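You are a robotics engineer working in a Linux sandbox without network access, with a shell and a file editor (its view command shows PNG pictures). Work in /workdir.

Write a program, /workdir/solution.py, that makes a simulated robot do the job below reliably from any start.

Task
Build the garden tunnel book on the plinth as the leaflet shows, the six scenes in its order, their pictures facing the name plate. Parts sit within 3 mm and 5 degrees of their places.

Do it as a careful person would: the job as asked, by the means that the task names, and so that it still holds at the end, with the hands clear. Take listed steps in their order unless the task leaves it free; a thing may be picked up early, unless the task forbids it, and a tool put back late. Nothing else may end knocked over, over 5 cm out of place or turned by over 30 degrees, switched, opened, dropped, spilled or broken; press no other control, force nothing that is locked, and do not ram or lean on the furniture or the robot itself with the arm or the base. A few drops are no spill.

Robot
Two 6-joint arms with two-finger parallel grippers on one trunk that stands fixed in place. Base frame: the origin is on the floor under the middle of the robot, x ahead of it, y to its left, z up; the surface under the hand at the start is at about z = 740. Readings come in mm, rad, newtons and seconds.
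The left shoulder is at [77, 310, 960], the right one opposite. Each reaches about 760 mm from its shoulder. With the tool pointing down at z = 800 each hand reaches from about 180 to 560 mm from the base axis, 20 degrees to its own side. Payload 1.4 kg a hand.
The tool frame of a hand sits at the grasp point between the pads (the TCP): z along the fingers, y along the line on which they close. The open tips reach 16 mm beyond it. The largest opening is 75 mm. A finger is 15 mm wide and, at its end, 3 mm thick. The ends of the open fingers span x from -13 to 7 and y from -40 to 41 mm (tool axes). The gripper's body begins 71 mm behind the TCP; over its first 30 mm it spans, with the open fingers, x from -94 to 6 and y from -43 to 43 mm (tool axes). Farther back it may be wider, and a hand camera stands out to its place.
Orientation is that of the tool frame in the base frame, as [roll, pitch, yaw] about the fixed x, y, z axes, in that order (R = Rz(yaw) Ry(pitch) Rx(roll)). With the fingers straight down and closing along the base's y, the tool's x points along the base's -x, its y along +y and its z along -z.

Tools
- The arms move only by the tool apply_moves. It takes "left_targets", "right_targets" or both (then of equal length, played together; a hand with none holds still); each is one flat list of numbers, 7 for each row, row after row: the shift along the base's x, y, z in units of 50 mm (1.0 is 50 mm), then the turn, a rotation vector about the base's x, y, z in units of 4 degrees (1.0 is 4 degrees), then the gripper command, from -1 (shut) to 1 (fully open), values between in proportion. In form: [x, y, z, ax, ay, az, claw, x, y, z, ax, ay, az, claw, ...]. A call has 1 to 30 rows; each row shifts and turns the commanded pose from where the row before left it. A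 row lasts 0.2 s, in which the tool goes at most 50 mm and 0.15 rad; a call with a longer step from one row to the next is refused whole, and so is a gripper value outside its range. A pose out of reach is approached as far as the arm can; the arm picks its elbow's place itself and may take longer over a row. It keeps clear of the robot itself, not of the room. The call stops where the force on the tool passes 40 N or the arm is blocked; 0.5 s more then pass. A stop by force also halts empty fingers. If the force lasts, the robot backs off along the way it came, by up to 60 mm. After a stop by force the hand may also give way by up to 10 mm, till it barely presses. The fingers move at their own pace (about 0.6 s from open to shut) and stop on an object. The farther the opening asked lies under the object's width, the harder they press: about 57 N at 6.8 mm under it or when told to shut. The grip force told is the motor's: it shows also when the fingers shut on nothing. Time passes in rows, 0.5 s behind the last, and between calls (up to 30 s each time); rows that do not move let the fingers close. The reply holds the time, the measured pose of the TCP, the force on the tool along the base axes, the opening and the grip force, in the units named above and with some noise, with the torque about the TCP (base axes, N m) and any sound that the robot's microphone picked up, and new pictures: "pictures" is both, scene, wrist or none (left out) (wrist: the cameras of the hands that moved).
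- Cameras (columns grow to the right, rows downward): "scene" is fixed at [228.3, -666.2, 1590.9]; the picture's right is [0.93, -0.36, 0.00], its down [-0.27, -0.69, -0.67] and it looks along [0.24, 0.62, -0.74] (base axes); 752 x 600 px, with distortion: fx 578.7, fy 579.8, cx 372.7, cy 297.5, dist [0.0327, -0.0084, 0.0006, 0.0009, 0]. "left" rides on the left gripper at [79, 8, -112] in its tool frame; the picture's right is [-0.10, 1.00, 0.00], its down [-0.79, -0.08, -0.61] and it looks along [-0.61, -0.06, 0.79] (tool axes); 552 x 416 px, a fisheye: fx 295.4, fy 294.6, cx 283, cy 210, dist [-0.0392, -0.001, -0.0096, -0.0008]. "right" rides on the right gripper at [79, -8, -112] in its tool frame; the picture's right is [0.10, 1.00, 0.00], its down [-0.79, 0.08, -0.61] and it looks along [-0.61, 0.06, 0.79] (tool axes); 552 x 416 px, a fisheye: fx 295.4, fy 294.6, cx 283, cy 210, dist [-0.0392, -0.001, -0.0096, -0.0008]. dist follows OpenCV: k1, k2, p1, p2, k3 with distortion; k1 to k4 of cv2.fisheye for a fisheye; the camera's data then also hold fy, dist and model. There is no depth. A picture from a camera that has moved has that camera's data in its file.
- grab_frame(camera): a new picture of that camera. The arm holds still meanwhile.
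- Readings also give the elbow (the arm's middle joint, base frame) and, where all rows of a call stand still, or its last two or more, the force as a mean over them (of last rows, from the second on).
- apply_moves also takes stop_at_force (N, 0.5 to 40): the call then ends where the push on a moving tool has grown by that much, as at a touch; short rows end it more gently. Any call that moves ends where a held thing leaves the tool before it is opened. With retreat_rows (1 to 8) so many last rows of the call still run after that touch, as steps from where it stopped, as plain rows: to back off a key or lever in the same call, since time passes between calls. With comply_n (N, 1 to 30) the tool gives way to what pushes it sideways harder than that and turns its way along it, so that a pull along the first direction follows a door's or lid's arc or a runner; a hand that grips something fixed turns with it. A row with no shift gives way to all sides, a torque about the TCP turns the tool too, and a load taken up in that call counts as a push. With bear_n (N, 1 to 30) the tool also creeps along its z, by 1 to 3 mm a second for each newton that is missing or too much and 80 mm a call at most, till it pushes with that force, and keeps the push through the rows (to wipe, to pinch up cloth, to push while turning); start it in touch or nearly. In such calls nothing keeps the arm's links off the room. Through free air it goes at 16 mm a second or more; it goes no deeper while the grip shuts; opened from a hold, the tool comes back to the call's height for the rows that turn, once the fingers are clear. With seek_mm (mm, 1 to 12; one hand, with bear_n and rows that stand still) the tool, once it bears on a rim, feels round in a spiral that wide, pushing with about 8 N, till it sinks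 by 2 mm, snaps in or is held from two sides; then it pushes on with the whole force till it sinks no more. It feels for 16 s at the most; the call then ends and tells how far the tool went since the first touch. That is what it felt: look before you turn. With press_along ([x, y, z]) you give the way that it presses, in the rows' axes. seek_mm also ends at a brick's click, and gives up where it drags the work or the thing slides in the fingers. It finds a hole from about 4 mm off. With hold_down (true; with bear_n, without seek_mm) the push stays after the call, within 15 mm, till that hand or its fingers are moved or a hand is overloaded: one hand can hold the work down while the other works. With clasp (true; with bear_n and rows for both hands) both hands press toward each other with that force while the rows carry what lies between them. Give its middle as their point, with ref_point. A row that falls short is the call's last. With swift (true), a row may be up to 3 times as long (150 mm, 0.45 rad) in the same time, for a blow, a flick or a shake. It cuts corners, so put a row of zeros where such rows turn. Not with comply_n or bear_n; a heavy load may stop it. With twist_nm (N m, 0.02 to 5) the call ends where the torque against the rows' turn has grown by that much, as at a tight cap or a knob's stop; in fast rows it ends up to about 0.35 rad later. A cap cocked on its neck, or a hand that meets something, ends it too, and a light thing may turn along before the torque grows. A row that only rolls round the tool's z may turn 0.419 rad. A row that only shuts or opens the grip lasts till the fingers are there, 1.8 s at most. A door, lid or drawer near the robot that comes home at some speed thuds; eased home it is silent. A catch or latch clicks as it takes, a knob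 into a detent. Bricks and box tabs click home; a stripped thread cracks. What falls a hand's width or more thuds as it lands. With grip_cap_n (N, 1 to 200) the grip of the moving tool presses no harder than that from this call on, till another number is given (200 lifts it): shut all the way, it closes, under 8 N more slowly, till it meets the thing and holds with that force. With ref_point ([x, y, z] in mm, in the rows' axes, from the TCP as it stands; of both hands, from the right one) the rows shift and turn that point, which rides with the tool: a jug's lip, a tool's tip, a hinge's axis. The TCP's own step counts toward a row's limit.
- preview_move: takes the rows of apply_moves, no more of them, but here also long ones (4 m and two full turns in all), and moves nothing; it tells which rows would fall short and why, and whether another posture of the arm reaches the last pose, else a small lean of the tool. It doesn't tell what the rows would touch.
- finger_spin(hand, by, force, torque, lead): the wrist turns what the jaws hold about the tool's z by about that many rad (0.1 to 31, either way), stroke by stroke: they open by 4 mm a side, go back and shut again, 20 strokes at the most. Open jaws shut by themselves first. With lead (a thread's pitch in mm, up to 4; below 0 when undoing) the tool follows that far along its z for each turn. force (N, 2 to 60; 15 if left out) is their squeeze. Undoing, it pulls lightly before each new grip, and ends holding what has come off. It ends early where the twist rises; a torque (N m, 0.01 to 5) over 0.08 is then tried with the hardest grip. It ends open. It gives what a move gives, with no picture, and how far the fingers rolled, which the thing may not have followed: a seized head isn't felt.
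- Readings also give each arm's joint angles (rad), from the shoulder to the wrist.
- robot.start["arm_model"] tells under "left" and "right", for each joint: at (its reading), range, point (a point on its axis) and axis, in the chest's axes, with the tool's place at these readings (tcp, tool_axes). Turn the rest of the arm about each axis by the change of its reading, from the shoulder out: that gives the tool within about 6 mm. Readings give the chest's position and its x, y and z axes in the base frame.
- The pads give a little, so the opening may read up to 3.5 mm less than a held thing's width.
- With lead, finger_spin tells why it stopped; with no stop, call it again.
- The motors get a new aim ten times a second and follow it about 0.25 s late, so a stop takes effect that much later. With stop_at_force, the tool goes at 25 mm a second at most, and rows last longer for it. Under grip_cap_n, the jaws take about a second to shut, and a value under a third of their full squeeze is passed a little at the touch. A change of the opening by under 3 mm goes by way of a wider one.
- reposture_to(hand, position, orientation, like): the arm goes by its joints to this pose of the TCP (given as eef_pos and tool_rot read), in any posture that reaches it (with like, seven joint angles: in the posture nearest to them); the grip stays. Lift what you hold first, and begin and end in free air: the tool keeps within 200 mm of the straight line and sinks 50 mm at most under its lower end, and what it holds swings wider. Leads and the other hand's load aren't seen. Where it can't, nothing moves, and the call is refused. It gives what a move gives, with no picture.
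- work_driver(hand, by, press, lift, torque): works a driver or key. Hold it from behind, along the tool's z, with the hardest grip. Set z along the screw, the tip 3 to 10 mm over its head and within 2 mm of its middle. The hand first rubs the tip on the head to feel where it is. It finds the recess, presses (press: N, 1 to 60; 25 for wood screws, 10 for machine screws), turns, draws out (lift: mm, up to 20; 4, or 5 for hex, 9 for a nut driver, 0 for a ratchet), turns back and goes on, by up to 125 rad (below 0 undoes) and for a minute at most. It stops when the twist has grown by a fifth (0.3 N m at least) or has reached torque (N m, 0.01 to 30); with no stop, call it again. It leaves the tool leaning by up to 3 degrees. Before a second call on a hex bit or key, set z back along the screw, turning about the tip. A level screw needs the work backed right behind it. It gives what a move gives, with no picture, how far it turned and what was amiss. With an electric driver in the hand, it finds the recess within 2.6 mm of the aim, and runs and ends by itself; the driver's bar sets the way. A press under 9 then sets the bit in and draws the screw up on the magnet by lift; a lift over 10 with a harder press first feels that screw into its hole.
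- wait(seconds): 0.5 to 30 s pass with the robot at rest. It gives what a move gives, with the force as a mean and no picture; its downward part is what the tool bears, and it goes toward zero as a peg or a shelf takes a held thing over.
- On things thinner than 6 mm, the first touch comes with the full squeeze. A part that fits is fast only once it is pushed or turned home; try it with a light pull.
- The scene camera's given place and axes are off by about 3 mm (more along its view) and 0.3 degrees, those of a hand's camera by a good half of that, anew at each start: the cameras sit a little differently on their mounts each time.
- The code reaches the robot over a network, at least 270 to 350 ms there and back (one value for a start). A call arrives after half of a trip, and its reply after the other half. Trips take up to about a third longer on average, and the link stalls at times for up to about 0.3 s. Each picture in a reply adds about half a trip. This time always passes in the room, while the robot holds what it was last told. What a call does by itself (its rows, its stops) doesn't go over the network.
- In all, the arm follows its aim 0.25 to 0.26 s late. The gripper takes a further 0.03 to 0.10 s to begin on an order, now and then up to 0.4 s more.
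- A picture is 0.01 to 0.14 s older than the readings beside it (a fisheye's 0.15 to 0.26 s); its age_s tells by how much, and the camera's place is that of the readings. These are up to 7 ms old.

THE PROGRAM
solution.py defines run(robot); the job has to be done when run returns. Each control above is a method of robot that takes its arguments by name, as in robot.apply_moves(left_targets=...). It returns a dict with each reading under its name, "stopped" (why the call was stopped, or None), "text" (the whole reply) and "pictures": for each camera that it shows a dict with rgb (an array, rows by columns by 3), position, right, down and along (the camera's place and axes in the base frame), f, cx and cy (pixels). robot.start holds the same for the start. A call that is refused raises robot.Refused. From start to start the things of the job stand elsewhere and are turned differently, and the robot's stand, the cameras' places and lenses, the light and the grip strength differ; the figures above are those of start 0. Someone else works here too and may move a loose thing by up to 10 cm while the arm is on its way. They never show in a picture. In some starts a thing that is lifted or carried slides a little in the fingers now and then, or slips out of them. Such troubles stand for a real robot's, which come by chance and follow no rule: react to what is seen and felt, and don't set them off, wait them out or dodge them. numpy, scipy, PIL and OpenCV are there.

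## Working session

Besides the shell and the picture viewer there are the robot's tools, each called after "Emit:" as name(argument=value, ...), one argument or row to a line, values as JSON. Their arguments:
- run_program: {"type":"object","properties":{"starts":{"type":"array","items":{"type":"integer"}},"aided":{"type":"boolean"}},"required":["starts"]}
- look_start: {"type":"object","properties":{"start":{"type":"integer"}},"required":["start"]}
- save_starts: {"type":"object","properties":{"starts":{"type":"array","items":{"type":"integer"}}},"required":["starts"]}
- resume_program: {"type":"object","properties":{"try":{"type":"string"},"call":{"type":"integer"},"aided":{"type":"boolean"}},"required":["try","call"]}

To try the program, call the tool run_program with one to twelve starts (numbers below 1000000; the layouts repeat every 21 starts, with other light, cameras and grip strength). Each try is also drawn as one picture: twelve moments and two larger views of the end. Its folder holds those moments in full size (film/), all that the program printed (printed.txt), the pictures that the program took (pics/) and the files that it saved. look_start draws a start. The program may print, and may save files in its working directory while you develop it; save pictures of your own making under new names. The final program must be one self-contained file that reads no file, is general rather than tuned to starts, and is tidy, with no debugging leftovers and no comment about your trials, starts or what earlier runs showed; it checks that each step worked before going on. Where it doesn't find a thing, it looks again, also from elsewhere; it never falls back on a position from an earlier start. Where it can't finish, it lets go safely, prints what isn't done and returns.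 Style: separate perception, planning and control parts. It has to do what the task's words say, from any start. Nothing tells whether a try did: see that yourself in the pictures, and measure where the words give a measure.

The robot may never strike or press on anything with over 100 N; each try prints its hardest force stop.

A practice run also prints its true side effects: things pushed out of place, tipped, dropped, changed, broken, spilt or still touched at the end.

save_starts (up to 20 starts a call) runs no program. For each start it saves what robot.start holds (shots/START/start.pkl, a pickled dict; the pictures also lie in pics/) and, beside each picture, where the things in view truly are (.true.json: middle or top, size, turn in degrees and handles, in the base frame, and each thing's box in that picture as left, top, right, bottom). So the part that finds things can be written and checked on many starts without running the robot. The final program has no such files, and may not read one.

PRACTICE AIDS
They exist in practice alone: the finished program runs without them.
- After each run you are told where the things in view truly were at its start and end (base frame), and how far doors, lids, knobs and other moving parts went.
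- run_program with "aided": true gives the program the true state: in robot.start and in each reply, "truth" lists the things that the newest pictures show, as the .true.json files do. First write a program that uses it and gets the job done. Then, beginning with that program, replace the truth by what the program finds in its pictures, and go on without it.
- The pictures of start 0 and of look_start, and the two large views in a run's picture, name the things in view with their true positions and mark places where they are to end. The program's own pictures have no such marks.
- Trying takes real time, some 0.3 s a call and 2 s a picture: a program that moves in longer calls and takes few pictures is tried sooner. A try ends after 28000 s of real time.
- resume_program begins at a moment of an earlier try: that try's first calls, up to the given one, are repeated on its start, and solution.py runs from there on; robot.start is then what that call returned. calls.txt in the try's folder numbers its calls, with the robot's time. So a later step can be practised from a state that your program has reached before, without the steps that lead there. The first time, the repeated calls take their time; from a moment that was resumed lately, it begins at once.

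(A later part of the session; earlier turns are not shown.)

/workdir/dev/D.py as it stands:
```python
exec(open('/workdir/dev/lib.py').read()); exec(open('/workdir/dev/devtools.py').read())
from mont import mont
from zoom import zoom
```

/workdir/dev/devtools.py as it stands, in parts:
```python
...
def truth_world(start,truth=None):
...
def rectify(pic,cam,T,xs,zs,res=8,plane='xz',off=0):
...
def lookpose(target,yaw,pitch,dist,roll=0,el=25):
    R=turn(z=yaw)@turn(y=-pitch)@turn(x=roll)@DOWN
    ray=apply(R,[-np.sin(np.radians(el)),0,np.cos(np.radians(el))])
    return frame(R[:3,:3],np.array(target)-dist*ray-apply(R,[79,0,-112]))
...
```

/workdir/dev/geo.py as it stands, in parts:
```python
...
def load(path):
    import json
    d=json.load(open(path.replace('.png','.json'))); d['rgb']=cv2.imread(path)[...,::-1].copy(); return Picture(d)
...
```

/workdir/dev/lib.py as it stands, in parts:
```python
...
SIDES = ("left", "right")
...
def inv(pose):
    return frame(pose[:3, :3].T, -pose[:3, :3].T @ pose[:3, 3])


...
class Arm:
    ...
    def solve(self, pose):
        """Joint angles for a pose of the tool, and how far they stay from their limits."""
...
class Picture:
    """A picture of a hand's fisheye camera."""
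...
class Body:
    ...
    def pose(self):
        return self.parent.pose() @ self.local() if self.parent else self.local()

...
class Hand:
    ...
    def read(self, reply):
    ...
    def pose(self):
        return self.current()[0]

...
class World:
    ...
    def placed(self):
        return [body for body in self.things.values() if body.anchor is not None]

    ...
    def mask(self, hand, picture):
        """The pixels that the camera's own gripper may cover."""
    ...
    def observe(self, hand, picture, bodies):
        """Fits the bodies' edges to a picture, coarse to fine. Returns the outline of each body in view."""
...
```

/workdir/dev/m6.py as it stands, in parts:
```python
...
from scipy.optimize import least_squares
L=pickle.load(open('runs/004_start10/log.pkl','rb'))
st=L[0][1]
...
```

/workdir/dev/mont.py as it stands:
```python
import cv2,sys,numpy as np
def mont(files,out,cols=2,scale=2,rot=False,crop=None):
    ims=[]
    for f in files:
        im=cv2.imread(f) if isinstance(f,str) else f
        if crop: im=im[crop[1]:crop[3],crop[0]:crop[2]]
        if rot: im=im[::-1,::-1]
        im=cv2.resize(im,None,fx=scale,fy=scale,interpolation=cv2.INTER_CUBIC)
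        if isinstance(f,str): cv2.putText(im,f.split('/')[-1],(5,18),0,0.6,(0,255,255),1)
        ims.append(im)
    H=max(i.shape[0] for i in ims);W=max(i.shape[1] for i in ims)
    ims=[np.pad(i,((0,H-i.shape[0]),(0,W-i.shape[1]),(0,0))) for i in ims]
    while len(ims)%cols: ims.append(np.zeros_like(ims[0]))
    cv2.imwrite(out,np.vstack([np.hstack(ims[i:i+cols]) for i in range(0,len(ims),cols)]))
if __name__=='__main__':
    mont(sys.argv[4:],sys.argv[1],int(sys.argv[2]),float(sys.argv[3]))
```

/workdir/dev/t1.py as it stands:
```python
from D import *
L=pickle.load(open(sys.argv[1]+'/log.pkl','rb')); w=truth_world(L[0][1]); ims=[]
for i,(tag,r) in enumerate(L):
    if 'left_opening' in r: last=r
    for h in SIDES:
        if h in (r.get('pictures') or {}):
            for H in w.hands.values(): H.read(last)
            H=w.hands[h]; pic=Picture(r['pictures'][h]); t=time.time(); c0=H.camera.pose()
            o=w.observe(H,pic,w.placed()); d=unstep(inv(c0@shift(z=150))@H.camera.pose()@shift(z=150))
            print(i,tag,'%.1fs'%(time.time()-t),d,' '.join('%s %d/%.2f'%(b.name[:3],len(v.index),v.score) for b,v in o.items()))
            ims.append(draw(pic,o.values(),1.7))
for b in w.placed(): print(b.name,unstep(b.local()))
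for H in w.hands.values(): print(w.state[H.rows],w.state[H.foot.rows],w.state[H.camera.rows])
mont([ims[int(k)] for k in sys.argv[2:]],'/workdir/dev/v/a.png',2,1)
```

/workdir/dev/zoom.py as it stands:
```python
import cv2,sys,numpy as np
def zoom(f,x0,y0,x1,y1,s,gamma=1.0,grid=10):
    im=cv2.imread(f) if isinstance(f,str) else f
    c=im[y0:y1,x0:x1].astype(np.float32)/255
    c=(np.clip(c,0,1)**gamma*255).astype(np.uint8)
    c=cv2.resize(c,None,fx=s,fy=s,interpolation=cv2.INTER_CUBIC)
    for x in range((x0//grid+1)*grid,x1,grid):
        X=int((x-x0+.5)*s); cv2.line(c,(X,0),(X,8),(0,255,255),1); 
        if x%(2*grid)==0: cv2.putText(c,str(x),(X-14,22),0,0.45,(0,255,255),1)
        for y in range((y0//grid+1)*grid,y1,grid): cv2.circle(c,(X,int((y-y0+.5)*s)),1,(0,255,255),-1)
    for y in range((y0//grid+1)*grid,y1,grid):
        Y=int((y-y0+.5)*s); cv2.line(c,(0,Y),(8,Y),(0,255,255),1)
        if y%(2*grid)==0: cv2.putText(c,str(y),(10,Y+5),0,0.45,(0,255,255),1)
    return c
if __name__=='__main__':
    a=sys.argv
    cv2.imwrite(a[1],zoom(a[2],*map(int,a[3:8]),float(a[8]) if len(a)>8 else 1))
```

View /workdir/dev/v/a.png

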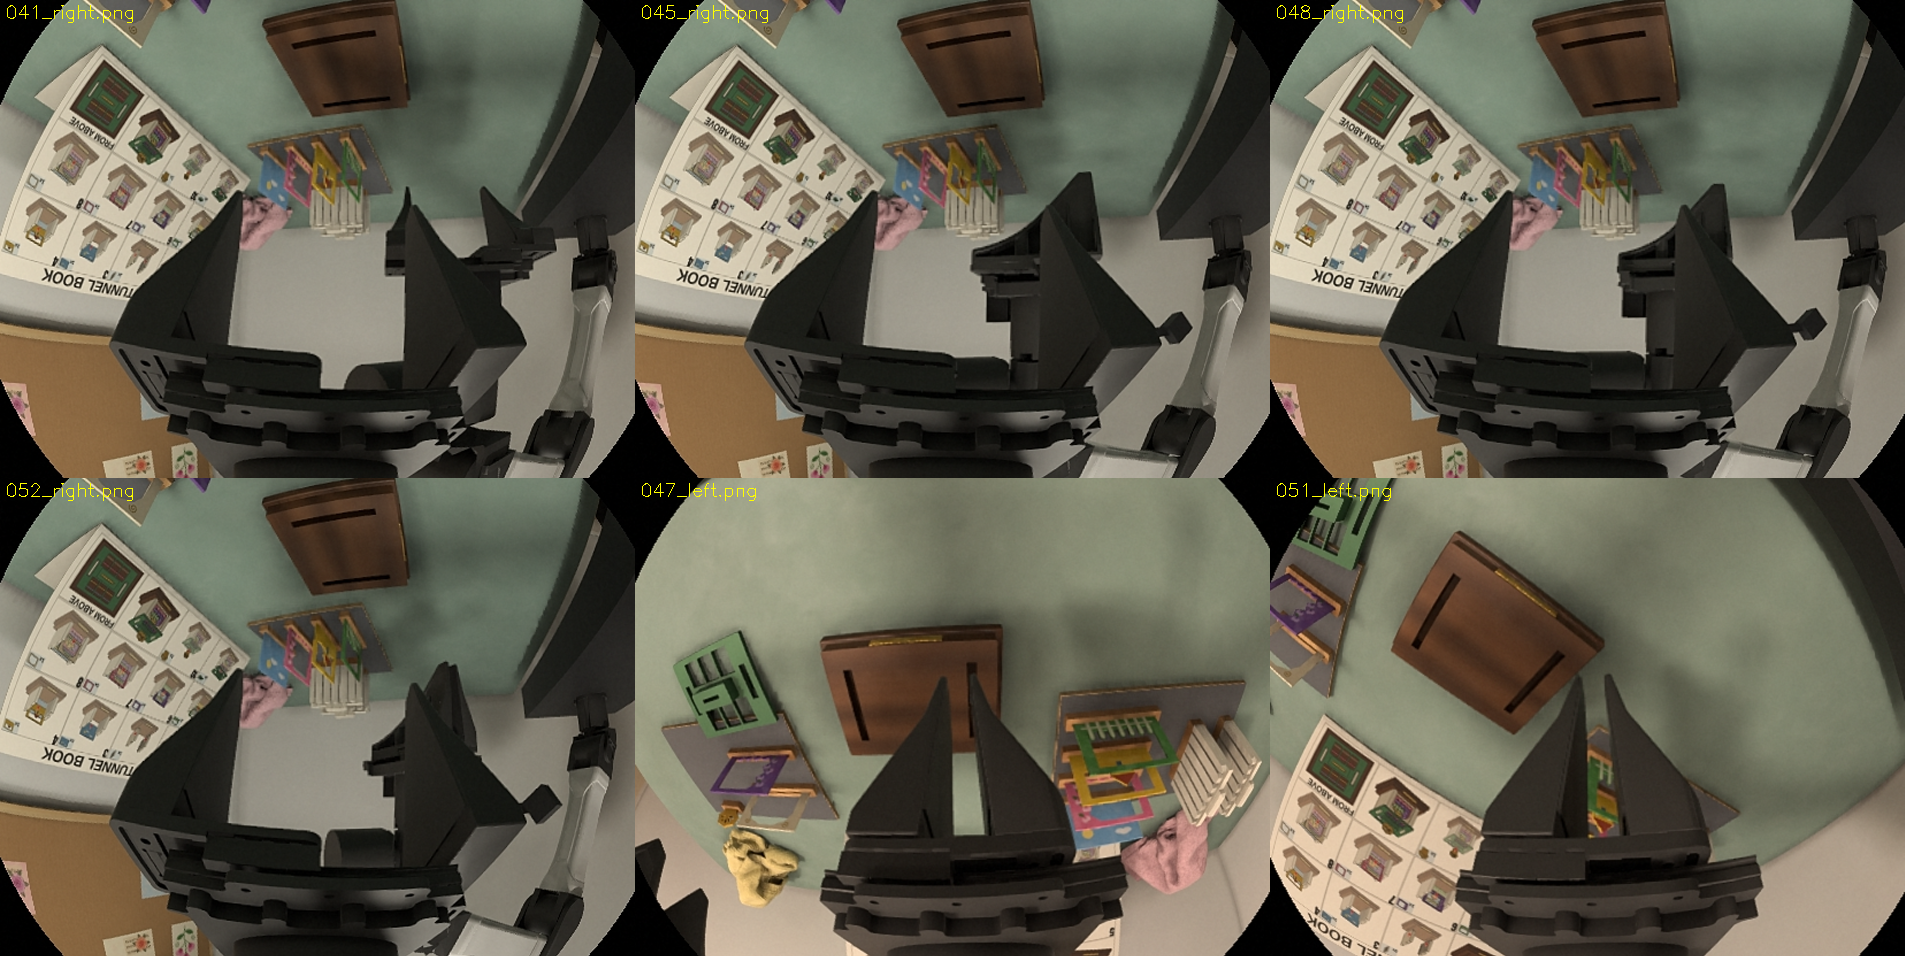

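View /workdir/dev/v/b.png

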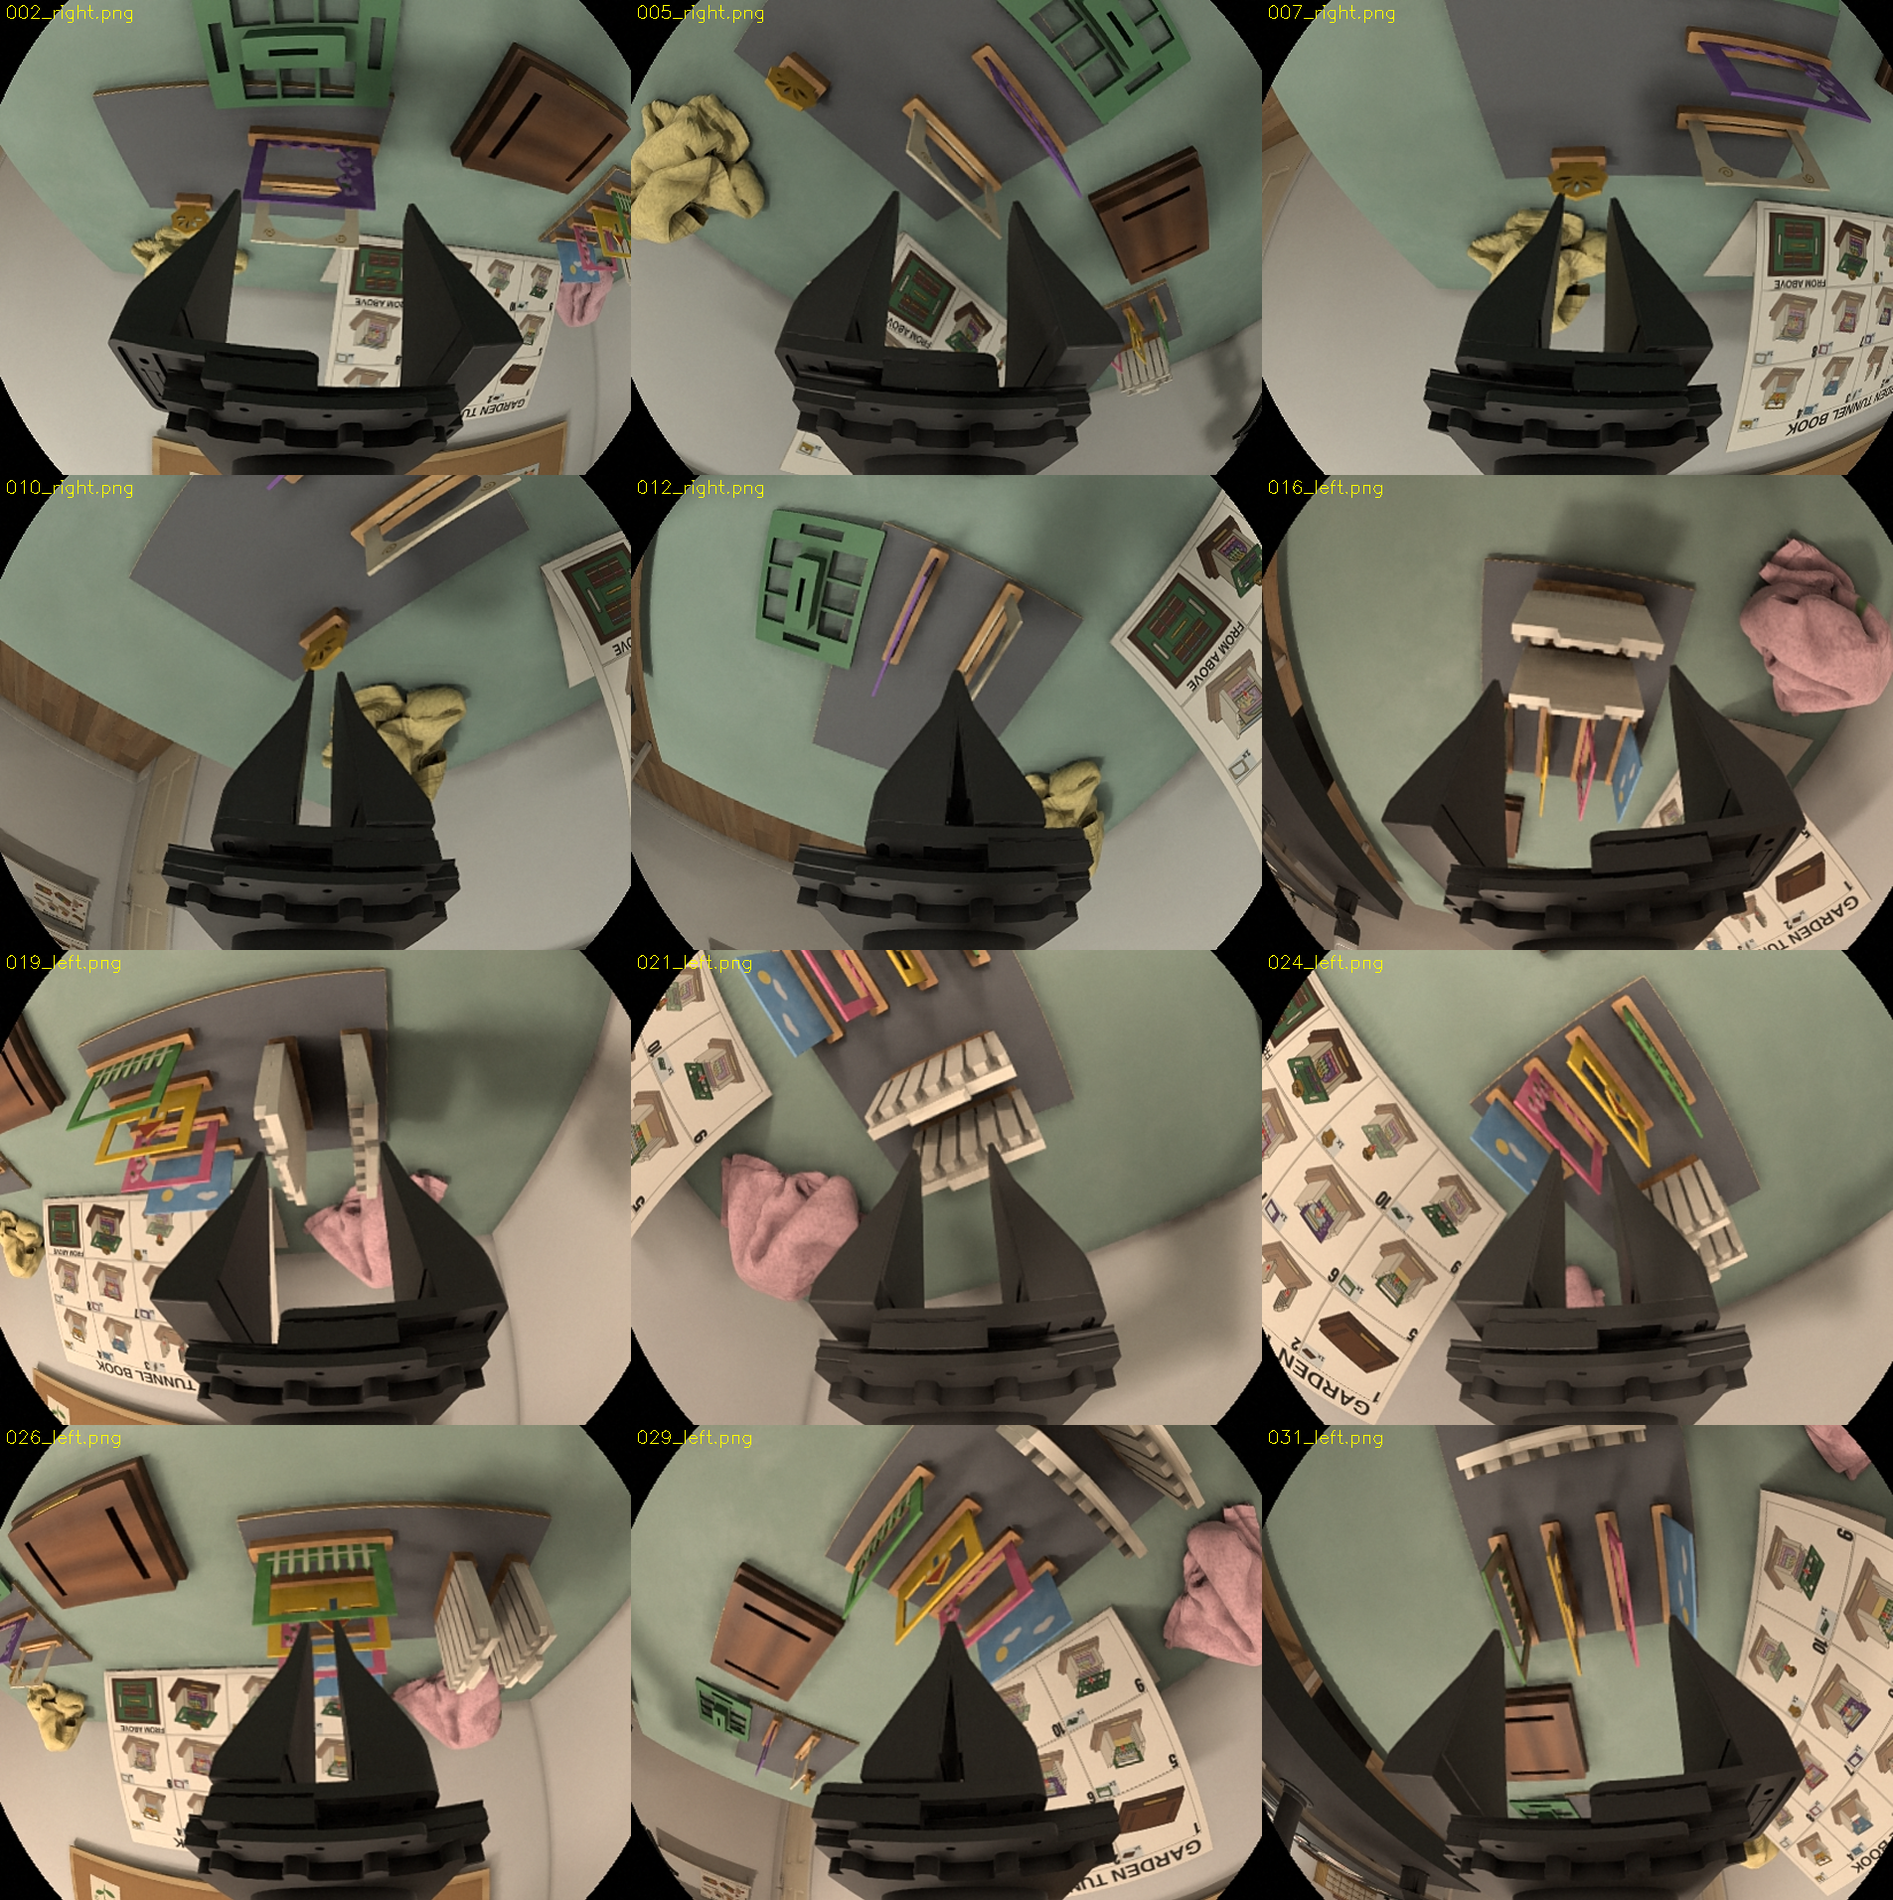

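```bash
cd /workdir; python - <<'E'
import sys; sys.path.insert(0,'dev')
from D import *
L=pickle.load(open('runs/006_start10/log.pkl','rb'))
for i,(t,r) in enumerate(L):
    if i>=26 and r.get('call')=='apply_moves': print(i,t,r['stopped'],r['left_eef_pos'],r['right_eef_pos'],r['right_tool_rot'],r['right_joint angles'],[l for l in r['text'].split('\n') if not l.startswith(('left_','right_','time','chest'))])
T=lookpose((340,70,935),90,50,210,el=25); print(T); w=truth_world(L[0][1]); print(w.hands['right'].arm.solve(T))
E
python dev/t1.py runs/006_start10 2 5 13 18 | cut -c1-200
```

```text
26 lb6 None [333.7, 58.2, 901.0] [252.9, -468.3, 1008.9] [-3.14, -0.007, 3.122] [-0.618, 0.08, 0.0, 1.628, 1.436, 1.576, -0.597] ["left joints allow a turn about the tool's z of: [1.396, -2.793]", 'head pan, tilt: [-0.117, 0.984]']
27 lb6 None [332.9, 57.9, 900.2] [399.1, -126.6, 972.8] [3.044, 0.655, -2.04] [0.319, 0.148, 0.0, 1.754, 0.81, 1.052, -0.698] ['right hand out of reach, approached as far as the arm can: row 12 (row 12: the arm would meet the other arm; short by 22.0 mm and 0.07 rad)', "right joints allow a turn about the tool's z of: [0.0, -0.873]", 'head pan, tilt: [-0.117, 0.984]']
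28 lb6 None [335.9, 58.3, 902.4] [399.1, -126.7, 972.7] [3.044, 0.655, -2.04] [0.319, 0.148, 0.0, 1.754, 0.81, 1.052, -0.698] ["left joints allow a turn about the tool's z of: [0.0, -2.793]", 'head pan, tilt: [-0.117, 0.984]']
31 grip-90_75 None [336.0, 60.8, 902.7] [399.0, -126.7, 972.6] [3.044, 0.655, -2.04] [0.319, 0.148, 0.0, 1.754, 0.81, 1.052, -0.698] ['left hand out of reach, approached as far as the arm can: row 2 (row 2: the arm would meet the other arm; short by 1.0 mm and 0.087 rad)', "left joints allow a turn about the tool's z of: [1.222, -2.967]", 'head pan, tilt: [-0.117, 0.984]']
34 grip-135_75 None [339.4, 54.4, 906.0] [398.9, -126.7, 972.4] [3.042, 0.654, -2.04] [0.319, 0.148, 0.0, 1.756, 0.81, 1.051, -0.698] ["left joints allow a turn about the tool's z of: [1.396, -1.222]", 'head pan, tilt: [-0.117, 0.984]']
37 grip0_75 None [339.2, 56.7, 902.1] [398.9, -126.7, 972.3] [3.042, 0.654, -2.04] [0.319, 0.148, 0.0, 1.756, 0.81, 1.051, -0.698] ["left joints allow a turn about the tool's z of: [1.571, -1.222]", 'head pan, tilt: [-0.117, 0.984]']
40 grip0_10 None [342.6, 56.4, 902.9] [398.9, -126.7, 972.3] [3.042, 0.654, -2.04] [0.319, 0.148, 0.0, 1.756, 0.808, 1.051, -0.698] ["left joints allow a turn about the tool's z of: [2.269, -0.524]", 'head pan, tilt: [-0.117, 0.984]']
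43 grip45_10 None [342.8, 56.3, 903.1] [251.7, -466.2, 1011.3] [-3.14, 0.004, 3.14] [-0.614, 0.066, 0.0, 1.632, 1.442, 1.571, -0.614] ["right joints allow a turn about the tool's z of: [2.793, -1.396]", 'head pan, tilt: [-0.117, 0.984]']
[[ -0.    -1.     0.   340.  ]
 [ -0.64   0.     0.77   3.73]
 [ -0.77   0.    -0.64 977.88]
 [  0.     0.     0.     1.  ]]
(array([ 0.63,  0.14,  1.84,  0.55,  0.9 , -0.72]), np.float64(0.870064799919412))
0 start 0.7s [-3.5   0.98  0.77  1.24 -3.08  3.28] pli 716/0.96 lbo 492/0.73 rbo 673/0.86 roo 489/0.81 wal 164/0.91 wal 183/0.89 pur 151/0.77 cre 111/0.48 cre 25/0.73
0 start 0.6s [-5.74 -2.31  0.45 -1.68 -0.98 -1.24] pli 705/0.91 lbo 563/0.50 rbo 402/0.63 roo 655/0.89 wal 16/0.50 gre 37/0.92 yel 76/0.60 pin 141/0.81 blu 83/0.77 pur 87/0.47 cre 25/0.55
2 rb0 0.6s [ 6.88 -1.73 -5.03 -0.34  0.24  0.23] pli 684/0.89 lbo 786/0.59 rbo 771/0.76 roo 620/0.78 wal 31/0.18 gre 35/0.82 yel 91/0.66 pin 153/0.68 blu 84/0.77 pur 195/0.62 cre 130/0.35 cre 26/0.53
4 rb1 0.5s [ 0.12 -3.21  1.09  0.37  0.09  0.05] pli 541/0.99 lbo 617/0.69 rbo 840/0.65 roo 534/0.77 wal 57/0.81 wal 143/0.03 gre 91/0.58 yel 136/0.41 pur 151/0.69 cre 189/0.68 cre 64/0.62
6 rb3 0.2s [-0.27 -0.63 -0.19  0.15  0.01 -0.04] rbo 621/0.65 pur 195/0.68 cre 196/0.64 cre 53/0.46
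8 rb4 0.2s [-1.62 -0.3  -0.1  -0.08 -0.12  0.05] rbo 643/0.83 pur 20/0.55 cre 150/0.67 cre 48/0.62
10 rb5 0.2s [ 0.67  0.43  1.22 -0.22  0.28  0.06] rbo 653/0.53 roo 786/0.86 pur 199/0.56 cre 109/0.75
13 lb0 0.5s [ 2.68 -5.44 -1.44 -0.16 -0.21  0.15] pli 110/0.93 lbo 817/0.67 wal 274/0.66 wal 324/0.72 yel 201/0.64 pin 184/0.69 blu 125/0.86
15 lb1 0.4s [ 1.57  1.33 -0.74  0.14  0.21  0.29] pli 205/0.99 lbo 1182/0.50 rbo 164/0.97 wal 223/0.68 wal 386/0.71 gre 192/0.51 yel 172/0.49 pin 146/0.51 blu 62/0.95
17 lb2 0.3s [ 0.02 -0.71  1.08  0.13 -0.01  0.16] lbo 641/0.73 wal 914/0.76 wal 839/0.78 gre 23/0.00 yel 89/0.20 pin 137/0.66 blu 137/0.92
19 lb3 0.3s [ 0.5   1.84  0.31 -0.2   0.    0.06] lbo 848/0.58 wal 497/0.90 wal 295/0.66 gre 158/0.43 yel 189/0.48 pin 183/0.67 blu 70/1.00
21 lb4 0.4s [ 1.76 -1.9   1.15  0.19  0.11 -0.12] pli 582/0.97 lbo 926/0.66 rbo 635/0.74 roo 10/0.78 wal 273/0.41 wal 404/0.68 gre 191/0.44 yel 109/0.42 pin 68/0.37 pur 55/0.74 cre 113/0.59 cre 30/0.7
23 lb5 0.3s [-0.39  0.74  0.09  0.17 -0.    0.06] pli 615/1.00 lbo 878/0.63 rbo 735/0.88 roo 542/0.92 wal 292/0.58 wal 256/0.75 gre 192/0.66 yel 194/0.36 pin 115/0.61 blu 90/0.90 pur 92/0.78 cre 100/0
25 lb6 0.3s [ 0.07 -1.6  -0.15 -0.12  0.12 -0.04] pli 411/0.88 lbo 974/0.73 wal 239/0.59 gre 185/0.59 yel 157/0.76 pin 152/0.72 blu 79/0.89
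29 grip-90_75 0.2s [-0.24 -0.52  2.01  0.08 -0.37 -0.01] pli 521/0.81 lbo 291/0.85 rbo 201/0.89 roo 396/0.89 yel 27/0.81
30 grip-90_75 0.3s [-1.58  0.21  0.31  0.09 -0.15 -0.3 ] pli 500/0.99 lbo 883/0.55 rbo 15/0.43 wal 115/0.60 wal 92/0.50 gre 135/0.86 yel 136/0.69 pin 148/0.77 blu 76/0.87 pur 16/1.00 cre 106/0.71
32 grip-135_75 0.1s [ 0.82 -1.36 -1.02  0.18  0.2  -0.15] pli 549/0.90 rbo 406/0.79 roo 256/0.87 cre 83/0.59 cre 38/0.49
33 grip-135_75 0.1s [-0.02  0.02  0.09  0.02 -0.    0.01] pli 501/0.99 lbo 884/0.56 rbo 15/0.43 wal 114/0.59 wal 92/0.37 gre 135/0.83 yel 136/0.66 pin 148/0.75 blu 76/0.81 pur 16/1.00 cre 105/0.69
35 grip0_75 0.3s [-0.68  0.1  -0.46 -0.08 -0.18  0.11] pli 476/0.96 lbo 633/0.74 rbo 674/0.74 roo 747/0.85 wal 246/0.52 wal 221/0.59 gre 75/0.60 yel 36/0.59 pur 158/0.70 cre 43/0.58 cre 50/0.63
36 grip0_75 0.1s [-0.25  0.05 -0.03  0.   -0.04 -0.02] pli 502/0.99 lbo 883/0.51 rbo 16/0.40 wal 117/0.63 wal 91/0.60 gre 135/0.80 yel 136/0.66 pin 148/0.79 blu 76/0.79 pur 16/0.86 cre 107/0.70
38 grip0_10 0.3s [ 0.25 -0.33  0.16  0.02  0.06  0.07] pli 432/0.95 lbo 955/0.64 rbo 1024/0.73 roo 738/0.85 wal 254/0.50 wal 222/0.59 gre 159/0.51 yel 148/0.53 pin 118/0.54 blu 21/0.85 pur 158/0.69 cr
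39 grip0_10 0.1s [-0.02  0.    0.02  0.   -0.    0.01] pli 503/0.99 lbo 883/0.49 rbo 16/0.40 wal 118/0.60 wal 91/0.59 gre 135/0.83 yel 136/0.70 pin 148/0.80 blu 76/0.81 pur 16/0.86 cre 107/0.69
41 grip45_10 0.1s [ 0.27  0.24 -0.52 -0.05 -0.1   0.04] pli 571/0.94 lbo 284/0.61 rbo 578/0.53 roo 212/0.74 gre 30/0.35 pur 68/0.56 cre 57/0.46
42 grip45_10 0.1s [-0.03 -0.05 -0.01  0.01 -0.01  0.01] pli 502/0.99 lbo 882/0.50 rbo 16/0.40 wal 117/0.57 wal 91/0.67 gre 135/0.80 yel 136/0.71 pin 148/0.72 blu 76/0.76 pur 16/0.79 cre 106/0.70
plinth [428.02  10.53 739.78  -0.06   0.07 -93.13]
lboard [537.   279.32 740.07   0.01   0.02 -89.26]
rboard [ 529.94 -269.82  740.14    0.04    0.06  -89.78]
roof [ 393.96 -216.67  745.1     3.59   -3.76  -84.19]
wall1 [-50.62  -0.41   8.16  -0.12   0.27  -0.04]
wall2 [-105.7    -0.44    8.22   -0.13    0.27   -0.13]
green [ 70.32 -66.33   8.2   -3.43  -0.    -0.08]
yellow [ 70.58 -22.4    8.27  -3.51  -0.17   0.12]
pink [70.32 21.71  8.79 -3.58 -0.04  0.16]
blue [69.9  65.24  8.32 -4.11 -0.   -0.09]
purple [-72.19 -43.69   8.44   3.44   0.01  -0.19]
cream [-72.03  22.95   8.98   4.69   0.08  -0.11]
crest [58.06 65.51  8.76  1.06 -0.   -0.  ]
[ 0.16  0.39  0.42  1.1  -0.03 -4.59  0.04 -0.06 -0.01  0.04  0.03 -0.09  0.18 -0.47  0.51  0.18 -0.73 -0.23] [ 5.7  -2.56  0.11  0.36 -0.1   0.1 ] [-0.06  0.06  1.18  0.04  0.04  0.07]
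[ 0.4  -0.24  0.9  -2.86  0.75 -0.09 -0.04  0.01 -0.03 -0.04  0.14  0.01  0.58 -0.2   0.29 -0.99 -1.15 -0.3 ] [-6.8  -0.59  0.56  0.19 -0.74  0.04] [-0.66  0.16 -0.29  0.14  0.15  0.15]
```

```bash
cd /workdir; cat >> dev/devtools.py <<'E'
def replay(run,skip=(),upto=None):
    L=pickle.load(open(run+'/log.pkl','rb')); w=truth_world(L[0][1]); V=[]
    for i,(tag,r) in enumerate(L[:upto]):
        if 'left_opening' in r: last=r
        for h in SIDES:
            if h in (r.get('pictures') or {}):
                for H in w.hands.values(): H.read(last)
                H=w.hands[h]; pic=Picture(r['pictures'][h]); o=w.observe(H,pic,w.placed())
                V.append(dict(i=i,tag=tag,side=h,pic=pic,cam=H.camera.pose(),tool=H.pose(),op=H.opening,mask=w.mask(H,pic),poses={b.name:b.pose() for b in w.placed()},sc={b.name:(len(v.index),v.score) for b,v in o.items()}))
    return w,V
E
cat > dev/t2.py <<'E'
from D import *
w,V=replay('runs/006_start10'); w2,V2=replay('runs/004_start10'); V+=V2
ims=[]
for n in ('blue','yellow','green','purple','pink','cream'):
    def q(v):
        c=(inv(v['poses'][n])@v['cam'])[:3,3]-(0,0,37); return -c[1]/np.linalg.norm(c)**2*v['sc'].get(n,(0,0))[0]
    for v in sorted(V,key=q)[-3:]: ims.append(rectify(v['pic'],v['cam'],v['poses'][n],(-54,54),(-4,80),5.5,off=-1))
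mont(ims[:9],'dev/v/a.png',3,1); mont(ims[9:],'dev/v/b.png',3,1)
E
python dev/t2.py
```

```text
(no output)
```

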